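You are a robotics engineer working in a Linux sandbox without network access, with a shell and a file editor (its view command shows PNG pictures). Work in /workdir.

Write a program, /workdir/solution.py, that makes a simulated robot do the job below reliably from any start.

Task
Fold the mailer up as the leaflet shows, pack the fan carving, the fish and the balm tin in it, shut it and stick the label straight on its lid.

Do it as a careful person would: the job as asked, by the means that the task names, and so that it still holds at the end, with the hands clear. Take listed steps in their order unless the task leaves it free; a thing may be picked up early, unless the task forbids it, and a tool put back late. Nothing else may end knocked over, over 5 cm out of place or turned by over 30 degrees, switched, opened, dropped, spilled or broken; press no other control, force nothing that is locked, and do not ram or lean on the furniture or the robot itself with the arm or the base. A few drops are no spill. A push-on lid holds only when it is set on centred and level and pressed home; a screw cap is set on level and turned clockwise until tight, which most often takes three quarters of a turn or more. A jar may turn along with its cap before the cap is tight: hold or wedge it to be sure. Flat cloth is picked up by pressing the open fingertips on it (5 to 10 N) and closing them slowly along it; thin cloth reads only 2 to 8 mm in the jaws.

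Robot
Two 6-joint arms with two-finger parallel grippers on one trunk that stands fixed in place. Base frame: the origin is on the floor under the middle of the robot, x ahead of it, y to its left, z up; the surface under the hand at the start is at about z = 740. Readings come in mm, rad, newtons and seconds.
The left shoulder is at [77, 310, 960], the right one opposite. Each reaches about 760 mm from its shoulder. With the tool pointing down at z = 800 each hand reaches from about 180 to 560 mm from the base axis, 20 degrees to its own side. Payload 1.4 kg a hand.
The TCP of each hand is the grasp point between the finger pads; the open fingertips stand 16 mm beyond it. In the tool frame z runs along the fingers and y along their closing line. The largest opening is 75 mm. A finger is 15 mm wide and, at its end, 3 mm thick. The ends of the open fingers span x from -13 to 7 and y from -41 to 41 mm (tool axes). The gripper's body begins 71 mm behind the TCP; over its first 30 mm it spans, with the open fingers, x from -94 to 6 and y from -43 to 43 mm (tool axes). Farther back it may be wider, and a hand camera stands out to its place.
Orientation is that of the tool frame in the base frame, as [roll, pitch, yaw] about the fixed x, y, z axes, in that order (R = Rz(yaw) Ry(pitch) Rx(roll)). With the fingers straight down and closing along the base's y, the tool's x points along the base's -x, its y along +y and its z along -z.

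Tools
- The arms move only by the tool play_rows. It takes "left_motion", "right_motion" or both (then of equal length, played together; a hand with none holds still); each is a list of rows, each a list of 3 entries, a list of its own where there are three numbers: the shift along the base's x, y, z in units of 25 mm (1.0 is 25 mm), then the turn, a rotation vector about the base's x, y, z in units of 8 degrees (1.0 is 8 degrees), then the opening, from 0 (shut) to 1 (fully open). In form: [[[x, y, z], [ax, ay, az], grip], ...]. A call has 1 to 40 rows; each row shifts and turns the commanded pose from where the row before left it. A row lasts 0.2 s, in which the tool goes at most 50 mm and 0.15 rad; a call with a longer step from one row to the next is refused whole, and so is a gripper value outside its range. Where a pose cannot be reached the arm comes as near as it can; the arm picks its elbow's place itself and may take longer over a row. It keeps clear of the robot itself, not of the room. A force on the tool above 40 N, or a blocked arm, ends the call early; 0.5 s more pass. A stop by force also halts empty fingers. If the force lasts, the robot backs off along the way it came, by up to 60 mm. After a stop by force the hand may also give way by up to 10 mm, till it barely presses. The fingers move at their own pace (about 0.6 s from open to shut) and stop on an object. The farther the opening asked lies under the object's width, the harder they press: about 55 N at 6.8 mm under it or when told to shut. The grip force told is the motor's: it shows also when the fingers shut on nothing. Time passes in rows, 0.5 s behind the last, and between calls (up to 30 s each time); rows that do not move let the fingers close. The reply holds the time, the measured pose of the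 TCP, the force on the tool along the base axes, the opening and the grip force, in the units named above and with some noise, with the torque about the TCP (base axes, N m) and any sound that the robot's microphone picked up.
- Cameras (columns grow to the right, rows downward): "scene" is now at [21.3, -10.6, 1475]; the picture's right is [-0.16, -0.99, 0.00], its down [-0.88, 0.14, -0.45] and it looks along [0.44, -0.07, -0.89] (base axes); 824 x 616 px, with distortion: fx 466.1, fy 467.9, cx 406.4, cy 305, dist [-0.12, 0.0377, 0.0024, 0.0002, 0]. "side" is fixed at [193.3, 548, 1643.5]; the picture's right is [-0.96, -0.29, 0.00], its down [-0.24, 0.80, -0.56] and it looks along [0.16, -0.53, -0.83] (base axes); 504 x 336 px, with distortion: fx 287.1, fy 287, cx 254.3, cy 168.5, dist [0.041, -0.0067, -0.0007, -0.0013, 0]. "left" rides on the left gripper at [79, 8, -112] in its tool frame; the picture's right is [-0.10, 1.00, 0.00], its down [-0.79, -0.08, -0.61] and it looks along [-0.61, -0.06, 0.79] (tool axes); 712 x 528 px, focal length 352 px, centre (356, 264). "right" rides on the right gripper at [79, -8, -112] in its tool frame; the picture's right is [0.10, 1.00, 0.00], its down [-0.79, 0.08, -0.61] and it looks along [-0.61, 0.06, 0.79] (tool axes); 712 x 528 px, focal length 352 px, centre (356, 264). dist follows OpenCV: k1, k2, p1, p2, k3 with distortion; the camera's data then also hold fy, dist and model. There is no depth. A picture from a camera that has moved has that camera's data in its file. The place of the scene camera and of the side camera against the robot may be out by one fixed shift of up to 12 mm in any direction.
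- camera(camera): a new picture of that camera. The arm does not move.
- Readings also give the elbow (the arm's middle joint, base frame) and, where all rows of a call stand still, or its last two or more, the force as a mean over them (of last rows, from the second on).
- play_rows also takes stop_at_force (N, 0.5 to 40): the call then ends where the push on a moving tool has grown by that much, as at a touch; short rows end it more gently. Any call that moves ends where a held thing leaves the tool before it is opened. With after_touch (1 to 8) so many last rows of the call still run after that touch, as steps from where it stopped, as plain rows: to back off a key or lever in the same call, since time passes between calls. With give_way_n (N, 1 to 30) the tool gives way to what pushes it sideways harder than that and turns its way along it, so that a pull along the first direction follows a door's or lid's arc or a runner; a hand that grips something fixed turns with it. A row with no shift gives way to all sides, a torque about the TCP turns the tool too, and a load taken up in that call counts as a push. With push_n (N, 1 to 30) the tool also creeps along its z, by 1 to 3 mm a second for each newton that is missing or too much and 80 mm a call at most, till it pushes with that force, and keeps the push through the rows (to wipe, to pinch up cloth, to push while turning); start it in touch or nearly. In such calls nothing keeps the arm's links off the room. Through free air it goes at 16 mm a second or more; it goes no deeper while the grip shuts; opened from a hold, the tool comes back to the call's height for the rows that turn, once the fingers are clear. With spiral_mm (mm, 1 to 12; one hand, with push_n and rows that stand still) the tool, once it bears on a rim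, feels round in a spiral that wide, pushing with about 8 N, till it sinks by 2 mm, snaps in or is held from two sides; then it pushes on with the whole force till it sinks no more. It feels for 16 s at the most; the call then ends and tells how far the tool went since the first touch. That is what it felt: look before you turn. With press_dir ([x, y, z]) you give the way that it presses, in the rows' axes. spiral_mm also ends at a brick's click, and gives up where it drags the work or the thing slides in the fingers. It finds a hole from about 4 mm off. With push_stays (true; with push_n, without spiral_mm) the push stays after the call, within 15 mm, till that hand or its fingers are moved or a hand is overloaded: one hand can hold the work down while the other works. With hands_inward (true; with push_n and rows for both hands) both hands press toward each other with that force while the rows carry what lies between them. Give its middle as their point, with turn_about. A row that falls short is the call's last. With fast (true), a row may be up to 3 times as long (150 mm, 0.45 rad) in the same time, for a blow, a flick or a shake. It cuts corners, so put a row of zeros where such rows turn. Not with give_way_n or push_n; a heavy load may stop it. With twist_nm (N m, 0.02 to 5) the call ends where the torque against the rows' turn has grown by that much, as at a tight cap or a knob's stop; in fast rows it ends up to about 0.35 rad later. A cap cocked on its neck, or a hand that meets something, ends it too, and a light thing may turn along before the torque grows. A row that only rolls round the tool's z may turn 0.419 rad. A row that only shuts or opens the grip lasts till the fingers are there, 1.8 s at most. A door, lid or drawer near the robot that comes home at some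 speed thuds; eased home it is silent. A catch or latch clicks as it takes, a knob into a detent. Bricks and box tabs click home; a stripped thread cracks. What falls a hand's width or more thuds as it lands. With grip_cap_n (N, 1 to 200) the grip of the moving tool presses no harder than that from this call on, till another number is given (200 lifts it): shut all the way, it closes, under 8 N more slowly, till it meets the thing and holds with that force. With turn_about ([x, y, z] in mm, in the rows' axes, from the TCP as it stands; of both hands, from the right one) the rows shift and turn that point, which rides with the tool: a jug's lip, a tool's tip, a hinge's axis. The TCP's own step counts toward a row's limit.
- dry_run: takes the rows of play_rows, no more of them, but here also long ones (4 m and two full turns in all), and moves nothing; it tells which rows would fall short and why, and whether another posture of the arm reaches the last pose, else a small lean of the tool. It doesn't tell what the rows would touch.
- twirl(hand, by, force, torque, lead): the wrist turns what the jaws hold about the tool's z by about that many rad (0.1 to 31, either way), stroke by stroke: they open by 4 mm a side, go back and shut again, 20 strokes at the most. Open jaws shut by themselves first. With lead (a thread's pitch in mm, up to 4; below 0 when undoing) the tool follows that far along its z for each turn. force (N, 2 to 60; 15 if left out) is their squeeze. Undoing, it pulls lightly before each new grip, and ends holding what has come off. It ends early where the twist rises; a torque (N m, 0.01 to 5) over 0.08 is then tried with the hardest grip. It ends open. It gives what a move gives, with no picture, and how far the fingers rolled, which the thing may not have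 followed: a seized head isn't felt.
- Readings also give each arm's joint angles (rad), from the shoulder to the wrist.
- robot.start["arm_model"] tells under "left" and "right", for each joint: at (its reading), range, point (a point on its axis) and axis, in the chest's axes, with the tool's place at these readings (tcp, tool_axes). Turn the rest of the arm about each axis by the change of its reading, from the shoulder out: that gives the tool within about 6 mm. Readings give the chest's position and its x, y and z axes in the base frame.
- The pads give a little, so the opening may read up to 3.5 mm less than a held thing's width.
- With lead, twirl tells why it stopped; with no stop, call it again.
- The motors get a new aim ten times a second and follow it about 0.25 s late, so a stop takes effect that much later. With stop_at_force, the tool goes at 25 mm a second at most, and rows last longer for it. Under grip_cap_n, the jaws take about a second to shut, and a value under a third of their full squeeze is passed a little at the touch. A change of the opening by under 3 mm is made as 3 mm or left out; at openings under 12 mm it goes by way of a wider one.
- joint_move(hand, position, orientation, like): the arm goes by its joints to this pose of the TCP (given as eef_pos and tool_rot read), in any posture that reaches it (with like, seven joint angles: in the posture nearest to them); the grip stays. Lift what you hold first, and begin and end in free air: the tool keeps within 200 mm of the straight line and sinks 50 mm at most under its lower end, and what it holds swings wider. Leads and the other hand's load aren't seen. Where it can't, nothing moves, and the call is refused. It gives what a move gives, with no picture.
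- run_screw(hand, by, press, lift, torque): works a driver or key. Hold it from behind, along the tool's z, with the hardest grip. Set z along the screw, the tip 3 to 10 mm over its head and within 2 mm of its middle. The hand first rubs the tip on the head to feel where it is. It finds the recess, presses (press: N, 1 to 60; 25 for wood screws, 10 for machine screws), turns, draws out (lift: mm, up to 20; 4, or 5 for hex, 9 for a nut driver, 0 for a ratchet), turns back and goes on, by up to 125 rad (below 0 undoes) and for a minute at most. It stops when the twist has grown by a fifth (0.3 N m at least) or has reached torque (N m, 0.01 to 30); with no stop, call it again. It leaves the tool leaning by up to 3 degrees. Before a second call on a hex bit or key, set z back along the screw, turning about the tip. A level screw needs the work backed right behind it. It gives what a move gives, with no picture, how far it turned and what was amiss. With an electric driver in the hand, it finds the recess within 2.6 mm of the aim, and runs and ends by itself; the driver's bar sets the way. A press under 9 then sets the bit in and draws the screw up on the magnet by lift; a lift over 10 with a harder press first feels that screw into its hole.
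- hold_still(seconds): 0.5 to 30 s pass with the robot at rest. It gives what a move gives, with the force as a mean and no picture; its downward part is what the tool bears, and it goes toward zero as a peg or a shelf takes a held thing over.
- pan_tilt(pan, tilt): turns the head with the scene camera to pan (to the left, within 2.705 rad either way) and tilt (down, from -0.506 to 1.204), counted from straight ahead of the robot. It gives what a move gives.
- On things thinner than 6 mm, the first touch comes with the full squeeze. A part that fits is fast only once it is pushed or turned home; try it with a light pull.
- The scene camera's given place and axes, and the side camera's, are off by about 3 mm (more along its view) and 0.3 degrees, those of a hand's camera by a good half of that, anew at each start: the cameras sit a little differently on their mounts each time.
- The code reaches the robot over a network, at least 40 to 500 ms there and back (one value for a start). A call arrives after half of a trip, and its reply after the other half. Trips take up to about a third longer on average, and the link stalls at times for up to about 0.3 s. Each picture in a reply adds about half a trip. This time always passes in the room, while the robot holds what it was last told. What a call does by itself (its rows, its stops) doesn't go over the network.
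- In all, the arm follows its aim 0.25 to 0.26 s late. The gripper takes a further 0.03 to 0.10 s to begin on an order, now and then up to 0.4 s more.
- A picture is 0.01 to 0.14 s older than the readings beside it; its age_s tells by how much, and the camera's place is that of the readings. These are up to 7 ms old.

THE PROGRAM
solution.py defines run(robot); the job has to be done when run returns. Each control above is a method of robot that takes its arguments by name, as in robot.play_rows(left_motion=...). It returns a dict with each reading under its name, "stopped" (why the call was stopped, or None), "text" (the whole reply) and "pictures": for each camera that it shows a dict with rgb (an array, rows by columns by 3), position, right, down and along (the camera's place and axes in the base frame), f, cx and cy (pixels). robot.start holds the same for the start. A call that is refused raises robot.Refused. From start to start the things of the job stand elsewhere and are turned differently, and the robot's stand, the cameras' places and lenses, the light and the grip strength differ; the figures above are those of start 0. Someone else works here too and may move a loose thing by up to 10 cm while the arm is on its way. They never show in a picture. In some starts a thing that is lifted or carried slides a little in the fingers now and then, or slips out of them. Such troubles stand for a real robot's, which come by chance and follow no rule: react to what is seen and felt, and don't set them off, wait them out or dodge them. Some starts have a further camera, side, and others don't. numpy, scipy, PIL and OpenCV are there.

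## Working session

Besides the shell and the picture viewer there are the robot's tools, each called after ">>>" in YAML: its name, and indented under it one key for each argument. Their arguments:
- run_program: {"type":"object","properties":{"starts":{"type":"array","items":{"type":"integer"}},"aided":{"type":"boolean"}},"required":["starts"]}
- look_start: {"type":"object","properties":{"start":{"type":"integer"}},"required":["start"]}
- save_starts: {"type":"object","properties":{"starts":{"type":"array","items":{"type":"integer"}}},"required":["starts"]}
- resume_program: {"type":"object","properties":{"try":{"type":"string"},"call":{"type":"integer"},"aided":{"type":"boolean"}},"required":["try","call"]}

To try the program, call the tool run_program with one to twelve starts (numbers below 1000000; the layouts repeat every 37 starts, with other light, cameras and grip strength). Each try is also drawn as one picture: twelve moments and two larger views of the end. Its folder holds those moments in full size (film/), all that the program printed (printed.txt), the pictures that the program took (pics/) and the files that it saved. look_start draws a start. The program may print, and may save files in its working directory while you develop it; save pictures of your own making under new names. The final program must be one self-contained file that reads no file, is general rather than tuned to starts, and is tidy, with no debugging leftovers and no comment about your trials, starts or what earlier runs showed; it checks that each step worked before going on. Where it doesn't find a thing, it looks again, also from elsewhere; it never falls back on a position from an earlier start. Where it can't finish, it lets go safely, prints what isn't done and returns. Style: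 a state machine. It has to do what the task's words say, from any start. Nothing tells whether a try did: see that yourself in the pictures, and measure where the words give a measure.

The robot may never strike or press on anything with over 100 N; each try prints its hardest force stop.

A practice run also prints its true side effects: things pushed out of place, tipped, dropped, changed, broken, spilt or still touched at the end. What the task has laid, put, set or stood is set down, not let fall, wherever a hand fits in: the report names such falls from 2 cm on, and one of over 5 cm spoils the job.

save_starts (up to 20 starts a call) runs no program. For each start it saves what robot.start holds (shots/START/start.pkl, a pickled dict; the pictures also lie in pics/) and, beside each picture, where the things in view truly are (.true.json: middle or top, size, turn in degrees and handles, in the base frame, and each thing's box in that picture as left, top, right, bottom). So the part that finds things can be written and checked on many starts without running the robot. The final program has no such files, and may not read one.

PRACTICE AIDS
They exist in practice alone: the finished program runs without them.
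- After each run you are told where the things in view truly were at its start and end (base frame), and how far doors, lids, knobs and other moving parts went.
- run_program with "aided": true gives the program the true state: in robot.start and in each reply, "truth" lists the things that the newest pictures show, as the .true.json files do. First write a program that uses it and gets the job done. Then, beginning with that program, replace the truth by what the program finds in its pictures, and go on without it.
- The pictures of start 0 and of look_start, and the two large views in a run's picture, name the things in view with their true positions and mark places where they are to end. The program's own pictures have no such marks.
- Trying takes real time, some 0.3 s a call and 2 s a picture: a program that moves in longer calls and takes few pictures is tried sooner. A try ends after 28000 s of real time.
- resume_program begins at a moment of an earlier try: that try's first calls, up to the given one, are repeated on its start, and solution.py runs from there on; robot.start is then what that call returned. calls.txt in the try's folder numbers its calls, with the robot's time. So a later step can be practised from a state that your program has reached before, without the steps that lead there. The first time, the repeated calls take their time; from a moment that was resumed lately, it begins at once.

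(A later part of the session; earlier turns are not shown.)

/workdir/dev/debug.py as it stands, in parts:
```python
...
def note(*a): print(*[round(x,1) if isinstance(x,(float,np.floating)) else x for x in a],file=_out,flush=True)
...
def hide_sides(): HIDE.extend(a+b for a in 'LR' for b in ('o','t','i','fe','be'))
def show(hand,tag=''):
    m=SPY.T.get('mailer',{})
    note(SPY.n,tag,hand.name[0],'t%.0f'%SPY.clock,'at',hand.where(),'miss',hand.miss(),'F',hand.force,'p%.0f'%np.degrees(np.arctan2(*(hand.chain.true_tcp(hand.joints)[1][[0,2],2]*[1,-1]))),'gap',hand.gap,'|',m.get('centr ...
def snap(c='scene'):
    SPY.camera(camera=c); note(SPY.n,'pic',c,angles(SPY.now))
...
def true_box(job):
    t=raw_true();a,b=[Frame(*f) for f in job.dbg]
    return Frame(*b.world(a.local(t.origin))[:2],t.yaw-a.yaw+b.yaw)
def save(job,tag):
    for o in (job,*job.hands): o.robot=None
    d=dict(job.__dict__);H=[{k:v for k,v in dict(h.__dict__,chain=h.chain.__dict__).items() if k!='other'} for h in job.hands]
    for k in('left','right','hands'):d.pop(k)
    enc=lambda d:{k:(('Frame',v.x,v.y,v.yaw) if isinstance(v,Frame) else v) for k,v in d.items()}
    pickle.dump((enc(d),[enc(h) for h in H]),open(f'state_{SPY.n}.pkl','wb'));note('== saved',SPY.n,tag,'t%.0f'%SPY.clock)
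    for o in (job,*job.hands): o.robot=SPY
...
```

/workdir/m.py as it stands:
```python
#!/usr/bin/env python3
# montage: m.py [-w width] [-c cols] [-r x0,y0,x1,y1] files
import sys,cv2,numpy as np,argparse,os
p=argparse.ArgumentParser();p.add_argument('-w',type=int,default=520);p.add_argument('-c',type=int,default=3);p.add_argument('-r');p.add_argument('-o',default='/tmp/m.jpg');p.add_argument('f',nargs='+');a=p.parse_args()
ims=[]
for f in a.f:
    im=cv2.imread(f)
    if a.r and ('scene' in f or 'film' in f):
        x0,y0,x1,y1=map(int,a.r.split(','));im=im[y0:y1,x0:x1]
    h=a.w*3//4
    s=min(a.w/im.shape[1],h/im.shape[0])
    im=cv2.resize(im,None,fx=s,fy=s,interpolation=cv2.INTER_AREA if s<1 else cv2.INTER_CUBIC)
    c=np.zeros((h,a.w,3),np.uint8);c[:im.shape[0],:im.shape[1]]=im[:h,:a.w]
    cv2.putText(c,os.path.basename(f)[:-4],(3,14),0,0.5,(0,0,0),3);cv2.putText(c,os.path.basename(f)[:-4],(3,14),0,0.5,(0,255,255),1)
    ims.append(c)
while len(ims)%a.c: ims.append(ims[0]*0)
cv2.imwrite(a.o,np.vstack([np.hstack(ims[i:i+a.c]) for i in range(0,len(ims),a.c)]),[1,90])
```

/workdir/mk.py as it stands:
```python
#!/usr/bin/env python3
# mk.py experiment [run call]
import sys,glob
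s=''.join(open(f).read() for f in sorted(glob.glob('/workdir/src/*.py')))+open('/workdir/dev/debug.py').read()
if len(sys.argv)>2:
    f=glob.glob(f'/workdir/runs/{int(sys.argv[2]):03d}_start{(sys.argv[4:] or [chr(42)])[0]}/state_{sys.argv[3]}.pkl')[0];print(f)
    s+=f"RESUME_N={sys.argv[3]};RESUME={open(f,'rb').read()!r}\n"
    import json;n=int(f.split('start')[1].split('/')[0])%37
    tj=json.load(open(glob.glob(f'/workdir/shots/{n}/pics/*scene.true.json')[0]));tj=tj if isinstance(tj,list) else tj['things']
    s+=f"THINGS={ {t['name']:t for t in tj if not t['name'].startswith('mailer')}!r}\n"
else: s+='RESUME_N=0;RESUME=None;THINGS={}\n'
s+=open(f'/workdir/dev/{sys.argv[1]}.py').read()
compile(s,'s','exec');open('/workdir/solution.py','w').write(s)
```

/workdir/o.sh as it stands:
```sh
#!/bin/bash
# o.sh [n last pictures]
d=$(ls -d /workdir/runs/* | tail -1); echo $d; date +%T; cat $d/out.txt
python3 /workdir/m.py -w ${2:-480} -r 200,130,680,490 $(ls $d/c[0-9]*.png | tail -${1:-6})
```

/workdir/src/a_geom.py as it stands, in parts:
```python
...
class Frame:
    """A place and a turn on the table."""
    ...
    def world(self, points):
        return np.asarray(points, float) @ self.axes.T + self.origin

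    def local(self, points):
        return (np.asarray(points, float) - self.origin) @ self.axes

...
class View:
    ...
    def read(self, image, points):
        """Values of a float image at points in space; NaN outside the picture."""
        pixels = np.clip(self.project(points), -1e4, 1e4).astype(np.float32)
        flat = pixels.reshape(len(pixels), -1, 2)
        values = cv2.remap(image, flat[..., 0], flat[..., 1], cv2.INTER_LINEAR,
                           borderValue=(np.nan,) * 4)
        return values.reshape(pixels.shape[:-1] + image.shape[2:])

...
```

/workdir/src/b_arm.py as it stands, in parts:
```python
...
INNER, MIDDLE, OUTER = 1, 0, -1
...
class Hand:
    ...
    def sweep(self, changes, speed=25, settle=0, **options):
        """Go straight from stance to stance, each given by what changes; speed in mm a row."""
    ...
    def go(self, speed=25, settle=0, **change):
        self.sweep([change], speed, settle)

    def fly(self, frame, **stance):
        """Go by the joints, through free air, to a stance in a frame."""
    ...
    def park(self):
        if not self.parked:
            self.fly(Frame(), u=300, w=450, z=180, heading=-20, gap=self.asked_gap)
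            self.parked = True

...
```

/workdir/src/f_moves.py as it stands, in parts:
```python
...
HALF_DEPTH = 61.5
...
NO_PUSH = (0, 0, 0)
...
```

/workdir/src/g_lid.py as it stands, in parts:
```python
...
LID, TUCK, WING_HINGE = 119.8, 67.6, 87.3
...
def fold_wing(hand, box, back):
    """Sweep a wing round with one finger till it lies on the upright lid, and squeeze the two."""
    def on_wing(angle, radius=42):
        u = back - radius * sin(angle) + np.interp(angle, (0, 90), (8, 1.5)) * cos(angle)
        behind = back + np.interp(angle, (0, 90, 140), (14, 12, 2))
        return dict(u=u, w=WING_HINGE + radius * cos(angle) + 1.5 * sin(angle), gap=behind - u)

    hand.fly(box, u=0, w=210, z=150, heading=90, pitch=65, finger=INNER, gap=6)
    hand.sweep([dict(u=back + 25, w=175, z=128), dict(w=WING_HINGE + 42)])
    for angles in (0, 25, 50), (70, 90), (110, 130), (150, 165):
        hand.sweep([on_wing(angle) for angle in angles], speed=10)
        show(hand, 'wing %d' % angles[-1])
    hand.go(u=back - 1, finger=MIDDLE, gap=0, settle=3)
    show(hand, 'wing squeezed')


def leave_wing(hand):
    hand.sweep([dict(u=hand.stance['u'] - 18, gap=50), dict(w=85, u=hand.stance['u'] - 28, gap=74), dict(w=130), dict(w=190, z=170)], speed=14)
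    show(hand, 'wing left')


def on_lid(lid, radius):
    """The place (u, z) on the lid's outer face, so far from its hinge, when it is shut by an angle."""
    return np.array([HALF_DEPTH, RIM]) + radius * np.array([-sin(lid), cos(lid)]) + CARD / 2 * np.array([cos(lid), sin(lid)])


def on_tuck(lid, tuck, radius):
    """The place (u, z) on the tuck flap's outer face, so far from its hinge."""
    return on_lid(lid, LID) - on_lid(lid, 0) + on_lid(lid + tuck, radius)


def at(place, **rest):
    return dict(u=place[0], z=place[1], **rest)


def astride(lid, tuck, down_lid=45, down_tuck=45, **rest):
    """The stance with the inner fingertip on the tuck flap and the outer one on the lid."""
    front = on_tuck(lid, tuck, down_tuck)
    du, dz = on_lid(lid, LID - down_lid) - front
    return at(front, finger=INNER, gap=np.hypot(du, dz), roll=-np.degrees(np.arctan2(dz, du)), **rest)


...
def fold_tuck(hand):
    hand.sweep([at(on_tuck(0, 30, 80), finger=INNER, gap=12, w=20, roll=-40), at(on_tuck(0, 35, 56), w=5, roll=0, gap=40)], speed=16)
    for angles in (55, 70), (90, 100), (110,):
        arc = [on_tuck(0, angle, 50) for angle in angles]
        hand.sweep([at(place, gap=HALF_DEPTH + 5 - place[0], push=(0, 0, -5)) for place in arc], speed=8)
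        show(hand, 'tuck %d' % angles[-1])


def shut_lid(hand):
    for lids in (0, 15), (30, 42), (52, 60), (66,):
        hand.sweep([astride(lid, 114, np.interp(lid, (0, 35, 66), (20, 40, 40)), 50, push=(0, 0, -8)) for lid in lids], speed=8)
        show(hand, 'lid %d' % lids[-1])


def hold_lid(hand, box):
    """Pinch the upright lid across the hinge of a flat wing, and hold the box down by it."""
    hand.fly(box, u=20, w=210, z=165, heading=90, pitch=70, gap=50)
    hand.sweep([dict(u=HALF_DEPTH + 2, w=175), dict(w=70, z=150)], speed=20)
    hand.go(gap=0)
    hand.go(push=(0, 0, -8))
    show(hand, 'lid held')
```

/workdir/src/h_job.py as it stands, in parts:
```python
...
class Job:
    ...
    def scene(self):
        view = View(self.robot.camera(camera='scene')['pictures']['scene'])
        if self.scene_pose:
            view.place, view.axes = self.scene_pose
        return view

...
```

```bash
cd /workdir; ./o.sh 3 520
```

```text
/workdir/runs/061_start28
13:17:03
409 lid held l t438 at [ 63.8  70.3 146.4] miss [ 0.3  0.3 -3.6] F [-2.4  2.2  9.8] p1 gap 2.2 | [342.0, -46.0, 743.0] -90.0 1 B=89 F=89 L=1
== saved 409 held t438
415 tuck pinched r t448 at [ 65.2  13.1 232.7] miss [ 1.7 -1.9  0.5] F [-4.8 -2.9  0.7] p0 gap 2.2 | [342.0, -46.0, 743.0] -90.0 1 B=89 F=89 L=1
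417 tuck bent r t452 at [ 24.3  14.9 208.6] miss [-0.1 -0.1 -0.6] F [2.7 1.2 5.1] p70 gap 2.2 | [343.0, -46.0, 744.0] -90.0 2 B=89 L=4 T=70
419 tuck pressed r t457 at [ 26.4  13.7 184.6] miss [ 1.4 -1.3  6.7] F [-1.2 -0.1  2.3] p62 gap 40.0 | [343.0, -46.0, 744.0] -90.0 3 B=89 L=4 T=113
421 tuck left r t460 at [-15.5  43.6 231.8] miss [ -4.    3.6 -15.2] F [2.2 2.  0.6] p56 gap 39.6 | [343.0, -46.0, 744.0] -90.0 2 B=89 L=3 T=62
422 pic scene B=89 L=3 T=62
== saved 422 started t460
426 tuck 70 r t465 at [ 13.9   8.3 207.6] miss [-1.1  3.3 -5. ] F [5.5 0.7 1.8] p0 gap 51.4 | [343.0, -46.0, 743.0] -90.0 2 B=89 F=89 L=2 T=79
428 tuck 100 r t467 at [ 12.5   8.  183.7] miss [ 0.5  3.  -3.2] F [ 0.5 -1.8  3.3] p0 gap 54.4 | [343.0, -46.0, 743.0] -90.0 2 B=89 L=2 T=104
430 tuck 110 r t468 at [ 14.4   8.5 174.6] miss [ 0.4  3.5 -3.8] F [-1.7 -1.2  4.3] p-0 gap 51.4 | [343.0, -46.0, 743.0] -90.0 2 B=89 L=3 T=114
431 pic scene B=89 L=3 T=114
== saved 431 folded t468
```

View /tmp/m.jpg

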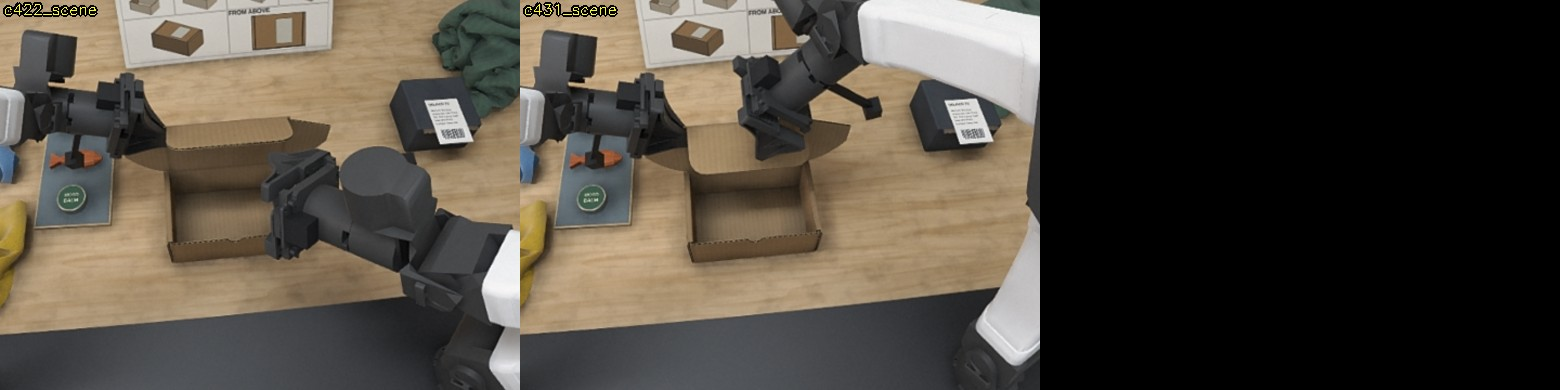

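```bash
cd /workdir; sed -i 's/hand.fly(box, u=0, w=210, z=150, heading=90, pitch=65, finger=INNER, gap=6)/hand.fly(box, u=0, w=210, z=150, heading=90, pitch=73, finger=INNER, gap=6)/' src/g_lid.py; cat > dev/x7.py <<'E'
def experiment(job):
    L,R=job.hands;hide_sides()
    R.sweep([at(p,gap=HALF_DEPTH+5-p[0]) for p in [on_tuck(0,a,50) for a in (120,130)]],speed=8,settle=5);show(R)
    R.sweep([at(p,gap=HALF_DEPTH+9-p[0],push=NO_PUSH) for p in [on_tuck(0,a,52) for a in (110,90,65)]]+[dict(z=260,w=60,gap=30),dict(w=190,z=240,pitch=60)],speed=14);show(R)
    fold_wing(R,true_box(job),62);R.go(push=(0,0,-8))
    L.go(gap=30,push=NO_PUSH);L.go(w=190,z=165)
    fold_wing(L,true_box(job),62)
    leave_wing(L);R.go(push=NO_PUSH);leave_wing(R);snap();save(job,'wings')
    R.frame=true_box(job);R.go(z=265,pitch=42,gap=12,w=160);fold_tuck(R);save(job,'folded')
    shut_lid(R);snap();save(job,'x')
E
./mk.py x7 61 431
```

```text
/workdir/runs/061_start28/state_431.pkl
```

>>> resume_program:
  try: "061_start28"
  call: 431
  aided: true

```text
start 28: the program ran to its end; ended at 533 s after 64 calls; force stops 0; side effects: parcel flap is still touched; parcel front is still touched; picture: runs/062_start28/film.png
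truly, at the start (base frame, mm): mailer middle [341.0, -122.0, 741.0], turned -86.0 degrees; fan carving middle [563.0, 209.0, 757.0], turned -92.0 degrees; mailer inside top [345.0, -122.0, 743.0], turned -86.0 degrees; fish middle [483.0, 213.0, 757.0], turned -92.0 degrees; balm tin middle [403.0, 215.0, 757.0], turned -92.0 degrees; label middle [462.0, -435.0, 815.0], turned -90.0 degrees; mailer front wall middle [243.0, -130.0, 741.0], turned to 0.0 degrees (shut 90.0, open 0.0); mailer back wall middle [439.0, -115.0, 741.0], turned to -0.0 degrees (shut 90.0, open 0.0); mailer right outer wall middle [351.0, -257.0, 741.0], turned to 0.0 degrees (shut 90.0, open 0.0); mailer left outer wall middle [331.0, 12.0, 741.0], turned to 0.0 degrees (shut 90.0, open 0.0); yellow duster middle [308.0, 366.0, 758.0], its own corners [[218.0, 404.0, 741.0], [199.0, 359.0, 741.0], [398.0, 365.0, 741.0], [348.0, 435.0, 743.0]], 31% lying open; mailer right front ear middle [253.0, -252.0, 741.0], turned to -0.0 degrees (shut 90.0, open 0.0); mailer left front ear middle [235.0, -7.0, 741.0], turned to -0.0 degrees (shut 90.0, open 0.0); mailer right back ear middle [446.0, -238.0, 741.0], turned to 0.0 degrees (shut 90.0, open 0.0); mailer left back ear middle [428.0, 7.0, 741.0], turned to 0.0 degrees (shut 90.0, open 0.0); mailer right wall top middle [354.0, -297.0, 741.0], turned to 0.0 degrees (shut 90.0, open 0.0)
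truly, at the end (base frame, mm): mailer middle [358.0, -32.0, 741.0], turned -90.0 degrees; fan carving middle [563.0, 209.0, 757.0], turned -92.0 degrees; mailer inside top [362.0, -32.0, 743.0], turned -90.0 degrees; fish middle [483.0, 213.0, 757.0], turned -92.0 degrees; balm tin middle [403.0, 215.0, 757.0], turned -92.0 degrees; label middle [462.0, -435.0, 815.0], turned -90.0 degrees; mailer tuck flap middle [309.0, -33.0, 822.0], turned to 113.7 degrees (shut 90.0, open 0.0); mailer lid middle [362.0, -32.0, 835.0], turned to 69.3 degrees (shut 90.0, open 0.0); mailer front wall middle [297.0, -33.0, 778.0], turned to 90.7 degrees (shut 90.0, open 0.0); mailer right lid wing middle [354.0, -113.0, 810.0], turned to 103.1 degrees (shut 90.0, open 0.0); mailer right wall top middle [359.0, -128.0, 815.0], turned to 79.3 degrees (shut 90.0, open 0.0); mailer right inner wall middle [359.0, -124.0, 780.0], turned to 100.0 degrees (shut 90.0, open 0.0); mailer right outer wall middle [359.0, -131.0, 778.0], turned to 89.7 degrees (shut 90.0, open 0.0); mailer left lid wing middle [352.0, 53.0, 809.0], turned to 92.6 degrees (shut 90.0, open 0.0); mailer back wall middle [419.0, -32.0, 778.0], turned to 90.8 degrees (shut 90.0, open 0.0); mailer left wall top middle [358.0, 63.0, 815.0], turned to 83.3 degrees (shut 90.0, open 0.0)
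truly, parts that move: mailer front wall turns from 90 (shut) to 0 (open) degrees: 0 at the start, 0 to 90.7 on the way, 90.7 at the end; mailer back wall turns from 90 (shut) to 0 (open) degrees: -0 at the start, -0 to 91.1 on the way, 90.8 at the end; mailer right outer wall turns from 90 (shut) to 0 (open) degrees: 0 at the start, 0 to 89.7 on the way, 89.7 at the end; mailer left outer wall turns from 90 (shut) to 0 (open) degrees: 0 at the start, 0 to 89.7 on the way, 89.7 at the end; mailer right front ear turns from 90 (shut) to 0 (open) degrees: -0 at the start, -0 to -0 on the way, -0 at the end; mailer left front ear turns from 90 (shut) to 0 (open) degrees: -0 at the start, -0 to 89.6 on the way, 89.6 at the end; mailer right back ear turns from 90 (shut) to 0 (open) degrees: 0 at the start, 0 to 0 on the way, 0 at the end; mailer left back ear turns from 90 (shut) to 0 (open) degrees: 0 at the start, 0 to 0 on the way, 0 at the end
```

```bash
cd /workdir; ./o.sh 3 520
```

```text
/workdir/runs/062_start28
13:22:52
433  r t471 at [ 22.    5.8 160.4] miss [-0.3  0.8 -2.8] F [-2.9 -2.1  2.8] p-1 gap 43.7 | [343.0, -46.0, 743.0] -90.0 2 B=89 L=2 T=131
435  r t476 at [ 13.2 189.4 238.8] miss [-1.8 -0.6 -1.2] F [ 3.  -2.   0.6] p6 gap 30.0 | [343.0, -46.0, 742.0] -90.0 1 B=89 F=89 L=2 T=72
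441 wing 50 r t482 at [ 36.  116.7 126.1] miss [ 3.3  1.3 -1.9] F [ 5.2 -6.6 -0.9] p1 gap 42.2 | [341.0, -45.0, 742.0] -91.0 0 Lw=1 Rw=36 T=72
443 wing 90 r t484 at [ 22.3  90.  125.5] miss [ 2.3  1.2 -2.5] F [ 5.3 -4.3 -1.4] p1 gap 54.0 | [341.0, -45.0, 742.0] -91.0 0 Lw=1 Rw=86 T=72
445 wing 130 r t486 at [ 27.7  62.6 125.1] miss [-1.2  1.2 -2.9] F [ 3.6 -3.6 -1.8] p1 gap 37.0 | [343.0, -46.0, 742.0] -90.0 0 B=90 L=1 Rw=129 T=72
447 wing 165 r t487 at [ 47.6  48.3 125.1] miss [-2.1  1.2 -2.9] F [-4.9 -2.3  1.5] p1 gap 14.4 | [343.0, -46.0, 742.0] -90.0 0 B=90 Rw=164 T=72
449 wing squeezed r t489 at [ 58.6  48.1 125. ] miss [-2.4  1.  -3. ] F [-6.5  0.7  0.6] p-0 gap 8.1 | [343.0, -46.0, 742.0] -90.0 1 B=90 Rw=172 T=71
461 wing 50 l t498 at [ 35.  117.4 125.2] miss [ 2.3  1.9 -2.8] F [ 5.6  3.6 -1.5] p4 gap 42.5 | [340.0, -49.0, 742.0] -87.0 1 B=90 Lw=36 Rw=172 T=71
463 wing 90 l t500 at [ 20.1  91.  124.1] miss [ 0.1  2.2 -3.9] F [ 4.7  2.4 -1.1] p3 gap 54.0 | [339.0, -49.0, 742.0] -86.0 0 B=90 Lw=83 Rw=172 T=71
465 wing 130 l t501 at [ 29.1  63.8 124.6] miss [ 0.2  2.4 -3.4] F [-3.6  3.5  2.7] p2 gap 37.0 | [342.0, -47.0, 742.0] -88.0 0 B=90 Lw=128 Rw=172 T=71
467 wing 165 l t503 at [ 50.7  49.7 123.9] miss [ 1.   2.6 -4.1] F [-3.8  5.   2.5] p3 gap 14.8 | [344.0, -46.0, 742.0] -89.0 0 B=90 Lw=163 Rw=172 T=71
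469 wing squeezed l t505 at [ 60.5  49.7 123.9] miss [-0.5  2.6 -4.1] F [-5.4  3.   0.9] p2 gap 7.4 | [344.0, -47.0, 742.0] -88.0 0 B=90 Lw=172 Rw=172 T=71
471 wing left l t508 at [ 34.1 192.3 166.6] miss [ 1.1  2.3 -3.4] F [-3.6 -2.6 -0.3] p1 gap 73.6 | [345.0, -45.0, 742.0] -90.0 0 B=90 F=90 Lw=93 Rw=172 T=71
475 wing left r t513 at [ 32.  188.6 170.6] miss [-1.  -1.4  0.6] F [ 3.5 -2.3 -0.8] p8 gap 74.0 | [350.0, -36.0, 741.0] -89.0 0 Lw=93 Rw=104 T=71
476 pic scene Lw=93 Rw=104 T=71
== saved 476 wings t513
482 tuck 70 r t521 at [ 13.5   8.4 207.5] miss [-1.5  3.4 -5.1] F [4.3 1.8 1.9] p-1 gap 51.1 | [350.0, -36.0, 741.0] -89.0 0 B=90 Lw=93 L=1 Rw=104 T=79
484 tuck 100 r t523 at [  9.8   8.  183. ] miss [-2.2  3.  -3.9] F [-0.2 -0.3  3.6] p-1 gap 54.0 | [350.0, -36.0, 741.0] -89.0 0 B=90 Lw=93 L=2 Rw=104 T=104
486 tuck 110 r t524 at [  9.5   8.7 173.7] miss [-4.6  3.7 -4.7] F [-1.4 -0.4  3.1] p-1 gap 54.0 | [350.0, -36.0, 743.0] -89.0 2 B=90 Lw=93 L=3 Rw=104 T=113
== saved 486 folded t524
488 lid 15 r t526 at [-13.1   6.1 157.9] miss [-3.9  1.1 -1.9] F [ 1.3 -0.5  6.8] p2 gap 47.7 | [350.0, -35.0, 741.0] -89.0 0 B=91 F=90 Lw=93 L=16 Rw=103 T=114
490 lid 42 r t529 at [-43.4   6.5 113.3] miss [-3.1  1.5 -5. ] F [1.7 0.7 2.3] p16 gap 50.3 | [352.0, -36.0, 741.0] -89.0 0 B=91 F=90 Lw=93 L=48 Rw=103 T=114
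492 lid 60 r t531 at [-54.1   9.   77. ] miss [-5.3  4.  -7.7] F [-0.1  0.6  4.4] p33 gap 50.3 | [352.0, -38.0, 741.0] -89.0 0 B=91 F=90 Lw=93 L=68 Rw=103 T=112
494 lid 66 r t533 at [-47.3   3.6  74.5] miss [ 2.  -1.4  1.4] F [-3.  -4.  11.2] p43 gap 52.5 | [358.0, -32.0, 741.0] -90.0 0 B=91 F=91 Lw=93 L=69 Rw=103 T=114
495 pic scene B=91 F=91 Lw=93 L=69 Rw=103 T=114
== saved 495 x t533
```

View /tmp/m.jpg

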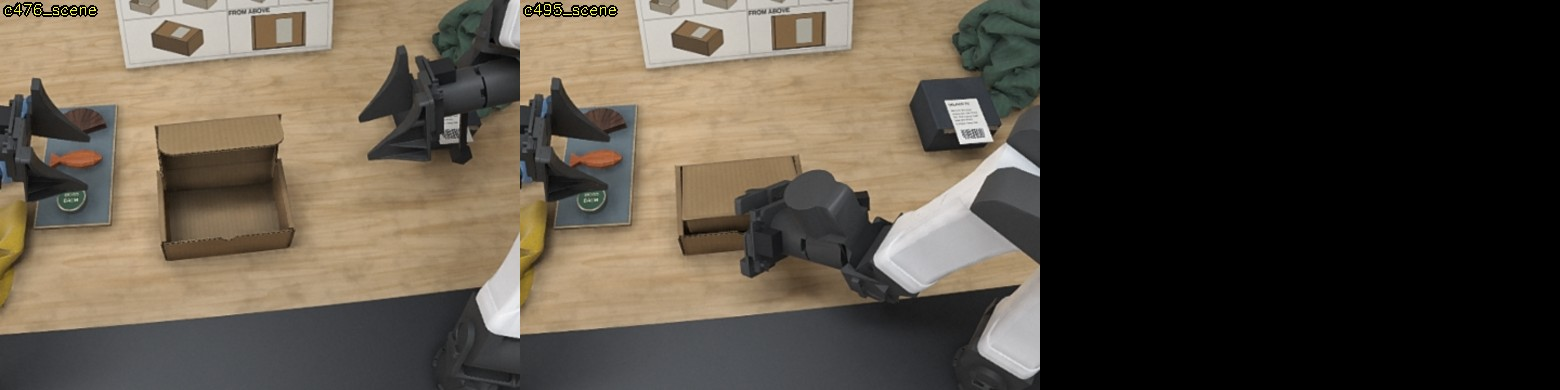

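```bash
cd /workdir; python3 - <<'E'
s=open('src/g_lid.py').read()
a=s.index('def shut_lid');b=s.index('def hold_lid')
s=s[:a]+'''def shut_lid(hand):
    for lids in (0, 15), (30, 42), (52, 58):
        hand.sweep([astride(lid, 114, np.interp(lid, (0, 35, 66), (20, 40, 40)), 48, push=(0, 0, np.interp(lid, (15, 42), (-8, -4))))
                    for lid in lids], speed=8)
        show(hand, 'lid %d' % lids[-1])
    for lid, gap, roll in (62, 54, -15), (70, 66, 0), (80, 70, 5), (90, 70, 5):
        hand.sweep([at(on_lid(lid, LID - 40), finger=OUTER, gap=gap, roll=roll)], speed=8)
        show(hand, 'lid %d' % lid)
    for force in 10, 15, 20:
        hand.go(push=(0, 0, -force), settle=2)
        show(hand, 'pressed')


'''+s[b:]
open('src/g_lid.py','w').write(s)
E
cat > dev/x7.py <<'E'
def experiment(job):
    L,R=job.hands;hide_sides()
    shut_lid(R);save(job,'pressed')
    R.go(push=NO_PUSH);R.go(z=130,speed=8);show(R);R.go(settle=20);show(R);R.go(w=150);job.park();snap();save(job,'x')
E
./mk.py x7 62 486
```

```text
/workdir/runs/062_start28/state_486.pkl
```

>>> resume_program:
  try: "062_start28"
  call: 486
  aided: true

```text
start 28: the program ran to its end; ended at 563 s after 33 calls; force stops 0; side effects: none; picture: runs/063_start28/film.png
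truly, at the start (base frame, mm): mailer middle [341.0, -122.0, 741.0], turned -86.0 degrees; fan carving middle [563.0, 209.0, 757.0], turned -92.0 degrees; mailer inside top [345.0, -122.0, 743.0], turned -86.0 degrees; fish middle [483.0, 213.0, 757.0], turned -92.0 degrees; balm tin middle [403.0, 215.0, 757.0], turned -92.0 degrees; label middle [462.0, -435.0, 815.0], turned -90.0 degrees; mailer front wall middle [243.0, -130.0, 741.0], turned to 0.0 degrees (shut 90.0, open 0.0); mailer back wall middle [439.0, -115.0, 741.0], turned to -0.0 degrees (shut 90.0, open 0.0); mailer right outer wall middle [351.0, -257.0, 741.0], turned to 0.0 degrees (shut 90.0, open 0.0); mailer left outer wall middle [331.0, 12.0, 741.0], turned to 0.0 degrees (shut 90.0, open 0.0); yellow duster middle [308.0, 366.0, 758.0], its own corners [[218.0, 404.0, 741.0], [199.0, 359.0, 741.0], [398.0, 365.0, 741.0], [348.0, 435.0, 743.0]], 31% lying open; mailer right front ear middle [253.0, -252.0, 741.0], turned to -0.0 degrees (shut 90.0, open 0.0); mailer left front ear middle [235.0, -7.0, 741.0], turned to -0.0 degrees (shut 90.0, open 0.0); mailer right back ear middle [446.0, -238.0, 741.0], turned to 0.0 degrees (shut 90.0, open 0.0); mailer left back ear middle [428.0, 7.0, 741.0], turned to 0.0 degrees (shut 90.0, open 0.0); mailer right wall top middle [354.0, -297.0, 741.0], turned to 0.0 degrees (shut 90.0, open 0.0)
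truly, at the end (base frame, mm): mailer middle [353.0, -34.0, 741.0], turned -90.0 degrees; fan carving middle [563.0, 209.0, 757.0], turned -92.0 degrees; fish middle [483.0, 213.0, 757.0], turned -92.0 degrees; balm tin middle [403.0, 215.0, 757.0], turned -92.0 degrees; label middle [462.0, -435.0, 815.0], turned -90.0 degrees; yellow duster middle [308.0, 366.0, 758.0], its own corners [[218.0, 404.0, 741.0], [199.0, 359.0, 741.0], [398.0, 365.0, 741.0], [348.0, 435.0, 743.0]], 31% lying open; label feeder middle [500.0, -435.0, 777.0], turned -90.0 degrees; blue duster middle [534.0, 374.0, 755.0], its own corners [[510.0, 367.0, 746.0], [465.0, 342.0, 741.0], [644.0, 345.0, 741.0], [640.0, 470.0, 741.0]], 35% lying open; mailer right wall top middle [353.0, -129.0, 815.0], turned to 79.4 degrees (shut 90.0, open 0.0); mailer right front ear middle [319.0, -130.0, 777.0], turned to 89.6 degrees (shut 90.0, open 0.0); mailer right outer wall middle [353.0, -133.0, 778.0], turned to 89.7 degrees (shut 90.0, open 0.0); mailer right inner wall middle [353.0, -126.0, 780.0], turned to 99.9 degrees (shut 90.0, open 0.0); order board middle [483.0, 212.0, 744.0], turned -92.0 degrees; mailer right lid wing middle [355.0, -115.0, 786.0], turned to 103.1 degrees (shut 90.0, open 0.0); mailer left wall top middle [353.0, 61.0, 815.0], turned to 83.3 degrees (shut 90.0, open 0.0); mailer left outer wall middle [353.0, 64.0, 778.0], turned to 89.7 degrees (shut 90.0, open 0.0)
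truly, parts that move: mailer front wall turns from 90 (shut) to 0 (open) degrees: 0 at the start, 0 to 89.5 on the way, 89.3 at the end; mailer back wall turns from 90 (shut) to 0 (open) degrees: -0 at the start, -0 to 91.1 on the way, 91 at the end; mailer right outer wall turns from 90 (shut) to 0 (open) degrees: 0 at the start, 0 to 89.7 on the way, 89.7 at the end; mailer left outer wall turns from 90 (shut) to 0 (open) degrees: 0 at the start, 0 to 89.7 on the way, 89.7 at the end; mailer right front ear turns from 90 (shut) to 0 (open) degrees: -0 at the start, -0 to 89.6 on the way, 89.6 at the end; mailer left front ear turns from 90 (shut) to 0 (open) degrees: -0 at the start, -0 to 89.6 on the way, 89.6 at the end; mailer right back ear turns from 90 (shut) to 0 (open) degrees: 0 at the start, 0 to 0 on the way, 0 at the end; mailer left back ear turns from 90 (shut) to 0 (open) degrees: 0 at the start, 0 to 89.6 on the way, 89.6 at the end
```

```bash
cd /workdir; ./o.sh 1 700
```

```text
/workdir/runs/063_start28
13:27:16
488 lid 15 r t526 at [ -7.9   5.1 158.9] miss [-0.2  0.1 -2.1] F [3.5 0.3 6.2] p2 gap 46.6 | [355.0, -34.0, 741.0] -90.0 0 B=91 F=90 Lw=93 L=17 Rw=103 T=114
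490 lid 42 r t529 at [-37.6   3.7 119.7] miss [ 1.8 -1.3 -0.5] F [2.6 0.  3.7] p16 gap 49.2 | [356.0, -34.0, 741.0] -90.0 0 F=90 Lw=93 L=44 Rw=103 T=114
492 lid 58 r t531 at [-46.8   4.1  90.1] miss [ 1.3 -0.9 -0.5] F [ 0.9 -0.2  4. ] p32 gap 49.2 | [356.0, -33.0, 742.0] -89.0 0 B=91 F=90 Lw=93 L=60 Rw=103 T=114
494 lid 62 r t534 at [ -5.1   4.8 112.7] miss [ 3.2 -0.2 -0.4] F [-2.8 -2.   2. ] p16 gap 52.9 | [356.0, -33.0, 741.0] -90.0 0 F=89 Lw=92 L=63 Rw=103 T=106
496 lid 70 r t536 at [ -4.1   2.9 105. ] miss [ 8.9 -2.1  2. ] F [-2.8 -1.1  2.8] p2 gap 65.9 | [356.0, -33.0, 741.0] -90.0 0 F=89 Lw=92 L=67 Rw=103 T=105
498 lid 80 r t537 at [-10.8   3.5  89.7] miss [ 6.  -1.5  0. ] F [-2.8 -1.7  2.3] p-4 gap 68.8 | [353.0, -34.0, 741.0] -90.0 0 F=89 Lw=92 L=80 Rw=103 T=98
500 lid 90 r t538 at [-13.7   2.9  76.1] miss [ 4.6 -2.1  0.3] F [ 0.7 -0.4  4. ] p-4 gap 68.8 | [353.0, -34.0, 741.0] -90.0 0 B=91 F=89 Lw=92 L=90 Rw=103 T=89
502 pressed r t539 at [-13.6   3.1  74.3] miss [ 4.7 -1.9 -1.5] F [ 0.1 -0.7  7.9] p-4 gap 68.8 | [353.0, -34.0, 741.0] -90.0 0 B=91 F=89 Lw=92 L=91 Rw=103 T=88
504 pressed r t541 at [-13.4   4.5  73.3] miss [ 4.9 -0.5 -2.5] F [-3.2 -3.1 12.6] p-4 gap 68.5 | [353.0, -34.0, 741.0] -90.0 0 B=91 F=89 Lw=92 L=91 Rw=103 T=88
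506 pressed r t542 at [-13.2   5.6  72.8] miss [ 5.1  0.6 -3. ] F [-2.  -2.  16.3] p-4 gap 68.5 | [353.0, -34.0, 741.0] -90.0 0 B=91 F=89 Lw=92 L=91 Rw=103 T=88
== saved 506 pressed t542
510  r t545 at [-18.2   3.7 129.2] miss [ 0.1 -1.3 -0.8] F [ 0.3 -0.5 -2. ] p-5 gap 68.8 | [353.0, -34.0, 741.0] -90.0 0 F=89 Lw=92 L=91 Rw=103 T=88
512  r t550 at [-19.2   3.8 129.6] miss [-0.9 -1.2 -0.4] F [ 1.3  0.4 -1.8] p-6 gap 68.8 | [353.0, -34.0, 741.0] -90.0 0 F=89 Lw=92 L=91 Rw=103 T=88
519 pic scene Rw=103
== saved 519 x t563
```

View /tmp/m.jpg

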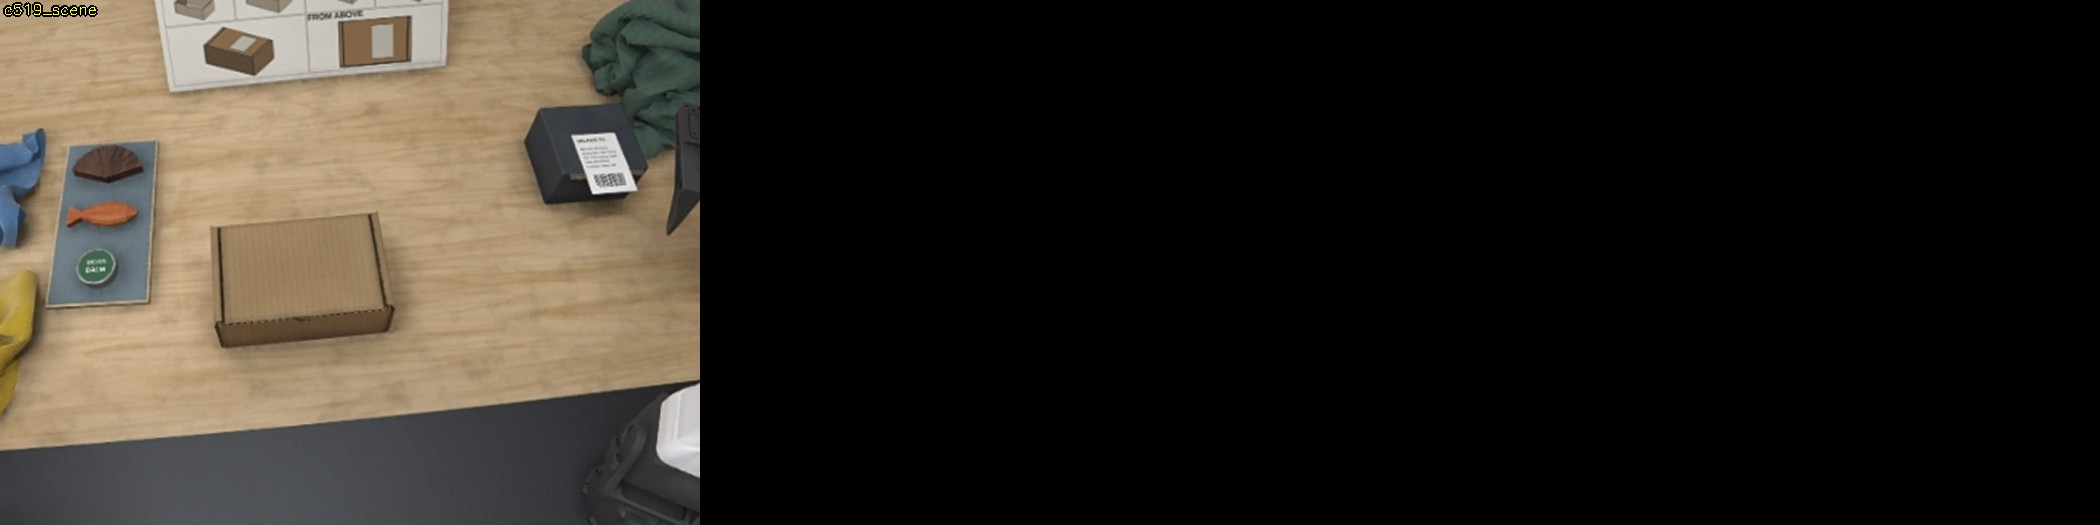

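```bash
cd /workdir; cat >> dev/debug.py <<'E'
def true_thing(job,n):
    a,b=[Frame(*f) for f in job.dbg];t=SPY.T[n];return Frame(*b.world(a.local(t['centre']))[:2],t['yaw']+90)
def thing(n): t=SPY.now.get(n,{});note('   ',n,{k:v for k,v in t.items() if k not in('name','size','box')})
E
cat > dev/x7.py <<'E'
def experiment(job):
    L,R=job.hands;hide_sides()
    f=true_thing(job,'label')
    R.fly(f,u=-50,w=0,z=120,heading=0,pitch=10,gap=70);snap('right')
    R.go(u=-70,z=100,heading=90,roll=-30,pitch=0);snap('right')
    R.go(u=-60,z=78,heading=90,roll=-55,gap=30);snap('right');show(R);save(job,'x')
    R.go(z=150);R.fly(Frame(),u=500,w=150,z=170,pitch=50,gap=70);snap('right')
E
./mk.py x7 63 519
```

```text
/workdir/runs/063_start28/state_519.pkl
```

>>> resume_program:
  try: "063_start28"
  call: 519
  aided: true

```text
start 28: the program ran to its end; ended at 577 s after 14 calls; force stops 0; side effects: none; picture: runs/064_start28/film.png
truly, at the start (base frame, mm): mailer middle [341.0, -122.0, 741.0], turned -86.0 degrees; fan carving middle [563.0, 209.0, 757.0], turned -92.0 degrees; mailer inside top [345.0, -122.0, 743.0], turned -86.0 degrees; fish middle [483.0, 213.0, 757.0], turned -92.0 degrees; balm tin middle [403.0, 215.0, 757.0], turned -92.0 degrees; label middle [462.0, -435.0, 815.0], turned -90.0 degrees; mailer front wall middle [243.0, -130.0, 741.0], turned to 0.0 degrees (shut 90.0, open 0.0); mailer back wall middle [439.0, -115.0, 741.0], turned to -0.0 degrees (shut 90.0, open 0.0); mailer right outer wall middle [351.0, -257.0, 741.0], turned to 0.0 degrees (shut 90.0, open 0.0); mailer left outer wall middle [331.0, 12.0, 741.0], turned to 0.0 degrees (shut 90.0, open 0.0); yellow duster middle [308.0, 366.0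, 758.0], its own corners [[218.0, 404.0, 741.0], [199.0, 359.0, 741.0], [398.0, 365.0, 741.0], [348.0, 435.0, 743.0]], 31% lying open; mailer right front ear middle [253.0, -252.0, 741.0], turned to -0.0 degrees (shut 90.0, open 0.0); mailer left front ear middle [235.0, -7.0, 741.0], turned to -0.0 degrees (shut 90.0, open 0.0); mailer right back ear middle [446.0, -238.0, 741.0], turned to 0.0 degrees (shut 90.0, open 0.0); mailer left back ear middle [428.0, 7.0, 741.0], turned to 0.0 degrees (shut 90.0, open 0.0); mailer right wall top middle [354.0, -297.0, 741.0], turned to 0.0 degrees (shut 90.0, open 0.0)
truly, at the end (base frame, mm): fan carving middle [563.0, 209.0, 757.0], turned -92.0 degrees; fish middle [483.0, 213.0, 757.0], turned -92.0 degrees; balm tin middle [403.0, 215.0, 757.0], turned -92.0 degrees; label middle [462.0, -435.0, 815.0], turned -90.0 degrees; mailer right wall top middle [353.0, -129.0, 815.0], turned to 79.4 degrees (shut 90.0, open 0.0); mailer right inner wall middle [353.0, -126.0, 780.0], turned to 99.9 degrees (shut 90.0, open 0.0); mailer right outer wall middle [353.0, -133.0, 778.0], turned to 89.7 degrees (shut 90.0, open 0.0); mailer back wall middle [414.0, -34.0, 778.0], turned to 91.0 degrees (shut 90.0, open 0.0); mailer lid middle [353.0, -34.0, 812.0], turned to 91.2 degrees (shut 90.0, open 0.0); yellow duster middle [308.0, 366.0, 758.0], its own corners [[218.0, 404.0, 741.0], [199.0, 359.0, 741.0], [398.0, 365.0, 741.0], [348.0, 435.0, 743.0]], 31% lying open; mailer right front ear middle [319.0, -130.0, 777.0], turned to 89.6 degrees (shut 90.0, open 0.0); mailer tuck flap middle [294.0, -35.0, 777.0], turned to 88.4 degrees (shut 90.0, open 0.0); mailer front wall middle [291.0, -35.0, 778.0], turned to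 89.3 degrees (shut 90.0, open 0.0); mailer left wall top middle [353.0, 61.0, 815.0], turned to 83.3 degrees (shut 90.0, open 0.0); mailer left lid wing middle [354.0, 52.0, 785.0], turned to 92.5 degrees (shut 90.0, open 0.0); mailer left inner wall middle [353.0, 57.0, 779.0], turned to 96.1 degrees (shut 90.0, open 0.0)
truly, parts that move: mailer front wall turns from 90 (shut) to 0 (open) degrees: 0 at the start, 0 to 89.5 on the way, 89.3 at the end; mailer back wall turns from 90 (shut) to 0 (open) degrees: -0 at the start, -0 to 91.1 on the way, 91 at the end; mailer right outer wall turns from 90 (shut) to 0 (open) degrees: 0 at the start, 0 to 89.7 on the way, 89.7 at the end; mailer left outer wall turns from 90 (shut) to 0 (open) degrees: 0 at the start, 0 to 89.7 on the way, 89.7 at the end; mailer right front ear turns from 90 (shut) to 0 (open) degrees: -0 at the start, -0 to 89.6 on the way, 89.6 at the end; mailer left front ear turns from 90 (shut) to 0 (open) degrees: -0 at the start, -0 to 89.6 on the way, 89.6 at the end; mailer right back ear turns from 90 (shut) to 0 (open) degrees: 0 at the start, 0 to 0 on the way, 0 at the end; mailer left back ear turns from 90 (shut) to 0 (open) degrees: 0 at the start, 0 to 0 on the way, 0 at the end
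```

```bash
cd /workdir; ./o.sh 4 700;  python3 m.py -w 712 -c 2 $(ls -d runs/* | tail -1)/c5*.png
```

```text
/workdir/runs/064_start28
13:29:55
522 pic right B=91 L=91
525 pic right B=91 L=91 T=88
528 pic right B=91 L=91 T=88
528  r t571 at [-63.6  -3.5  73.5] miss [-3.6 -3.5 -4.5] F [-0.5  0.3  1. ] p54 gap 29.6 | None None None B=91 L=91 T=88
== saved 528 x t571
533 pic right B=91 F=89 Lw=92 L=91 T=88
```

View /tmp/m.jpg

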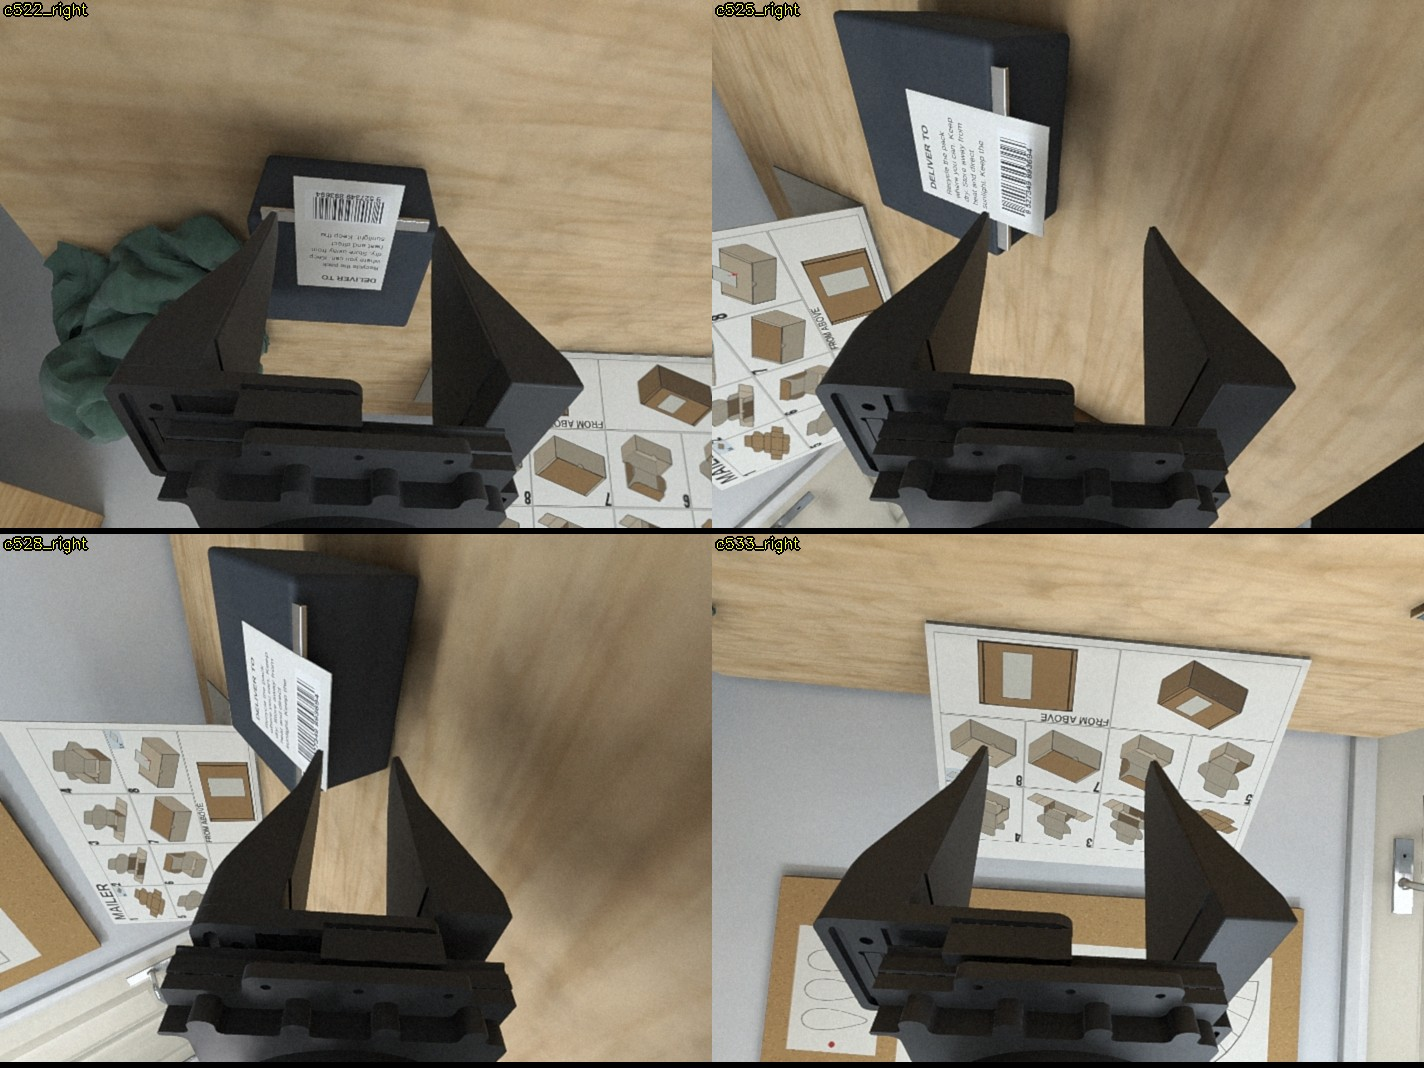

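```bash
cd /workdir; python3 - <<'E'
import cv2,numpy as np,glob
im=cv2.imread('runs/064_start28/c533_right.png')
c=cv2.resize(im[95:250,225:385][::-1,::-1],None,fx=4,fy=4,interpolation=cv2.INTER_CUBIC)
T=[]
for i in range(37):
    a=cv2.imread(glob.glob(f'shots/{i}/pics/*scene.png')[0])
    T.append(a[60:240,250:520])
m=np.vstack([np.hstack(T[i:i+4]) for i in range(0,16,4)])
c=cv2.copyMakeBorder(c,0,m.shape[0]-c.shape[0],0,0,0)
cv2.imwrite('/tmp/m.jpg',np.hstack([c,m]),[1,92])
E
cat > dev/x7.py <<'E'
def experiment(job):
    L,R=job.hands;hide_sides()
    R.go(u=-52,z=80,roll=-62,gap=16,speed=8);R.go(u=-34,z=76,speed=6);show(R);snap('right')
    R.go(gap=0);show(R);snap('right');thing('label');save(job,'pinched')
    for u,z in ((-33,90),(-28,110),(-24,135),(-24,170)):
        R.go(u=u,z=z,speed=5);show(R);snap('right');thing('label')
    save(job,'x')
E
./mk.py x7 64 528
```

```text
/workdir/runs/064_start28/state_528.pkl
```

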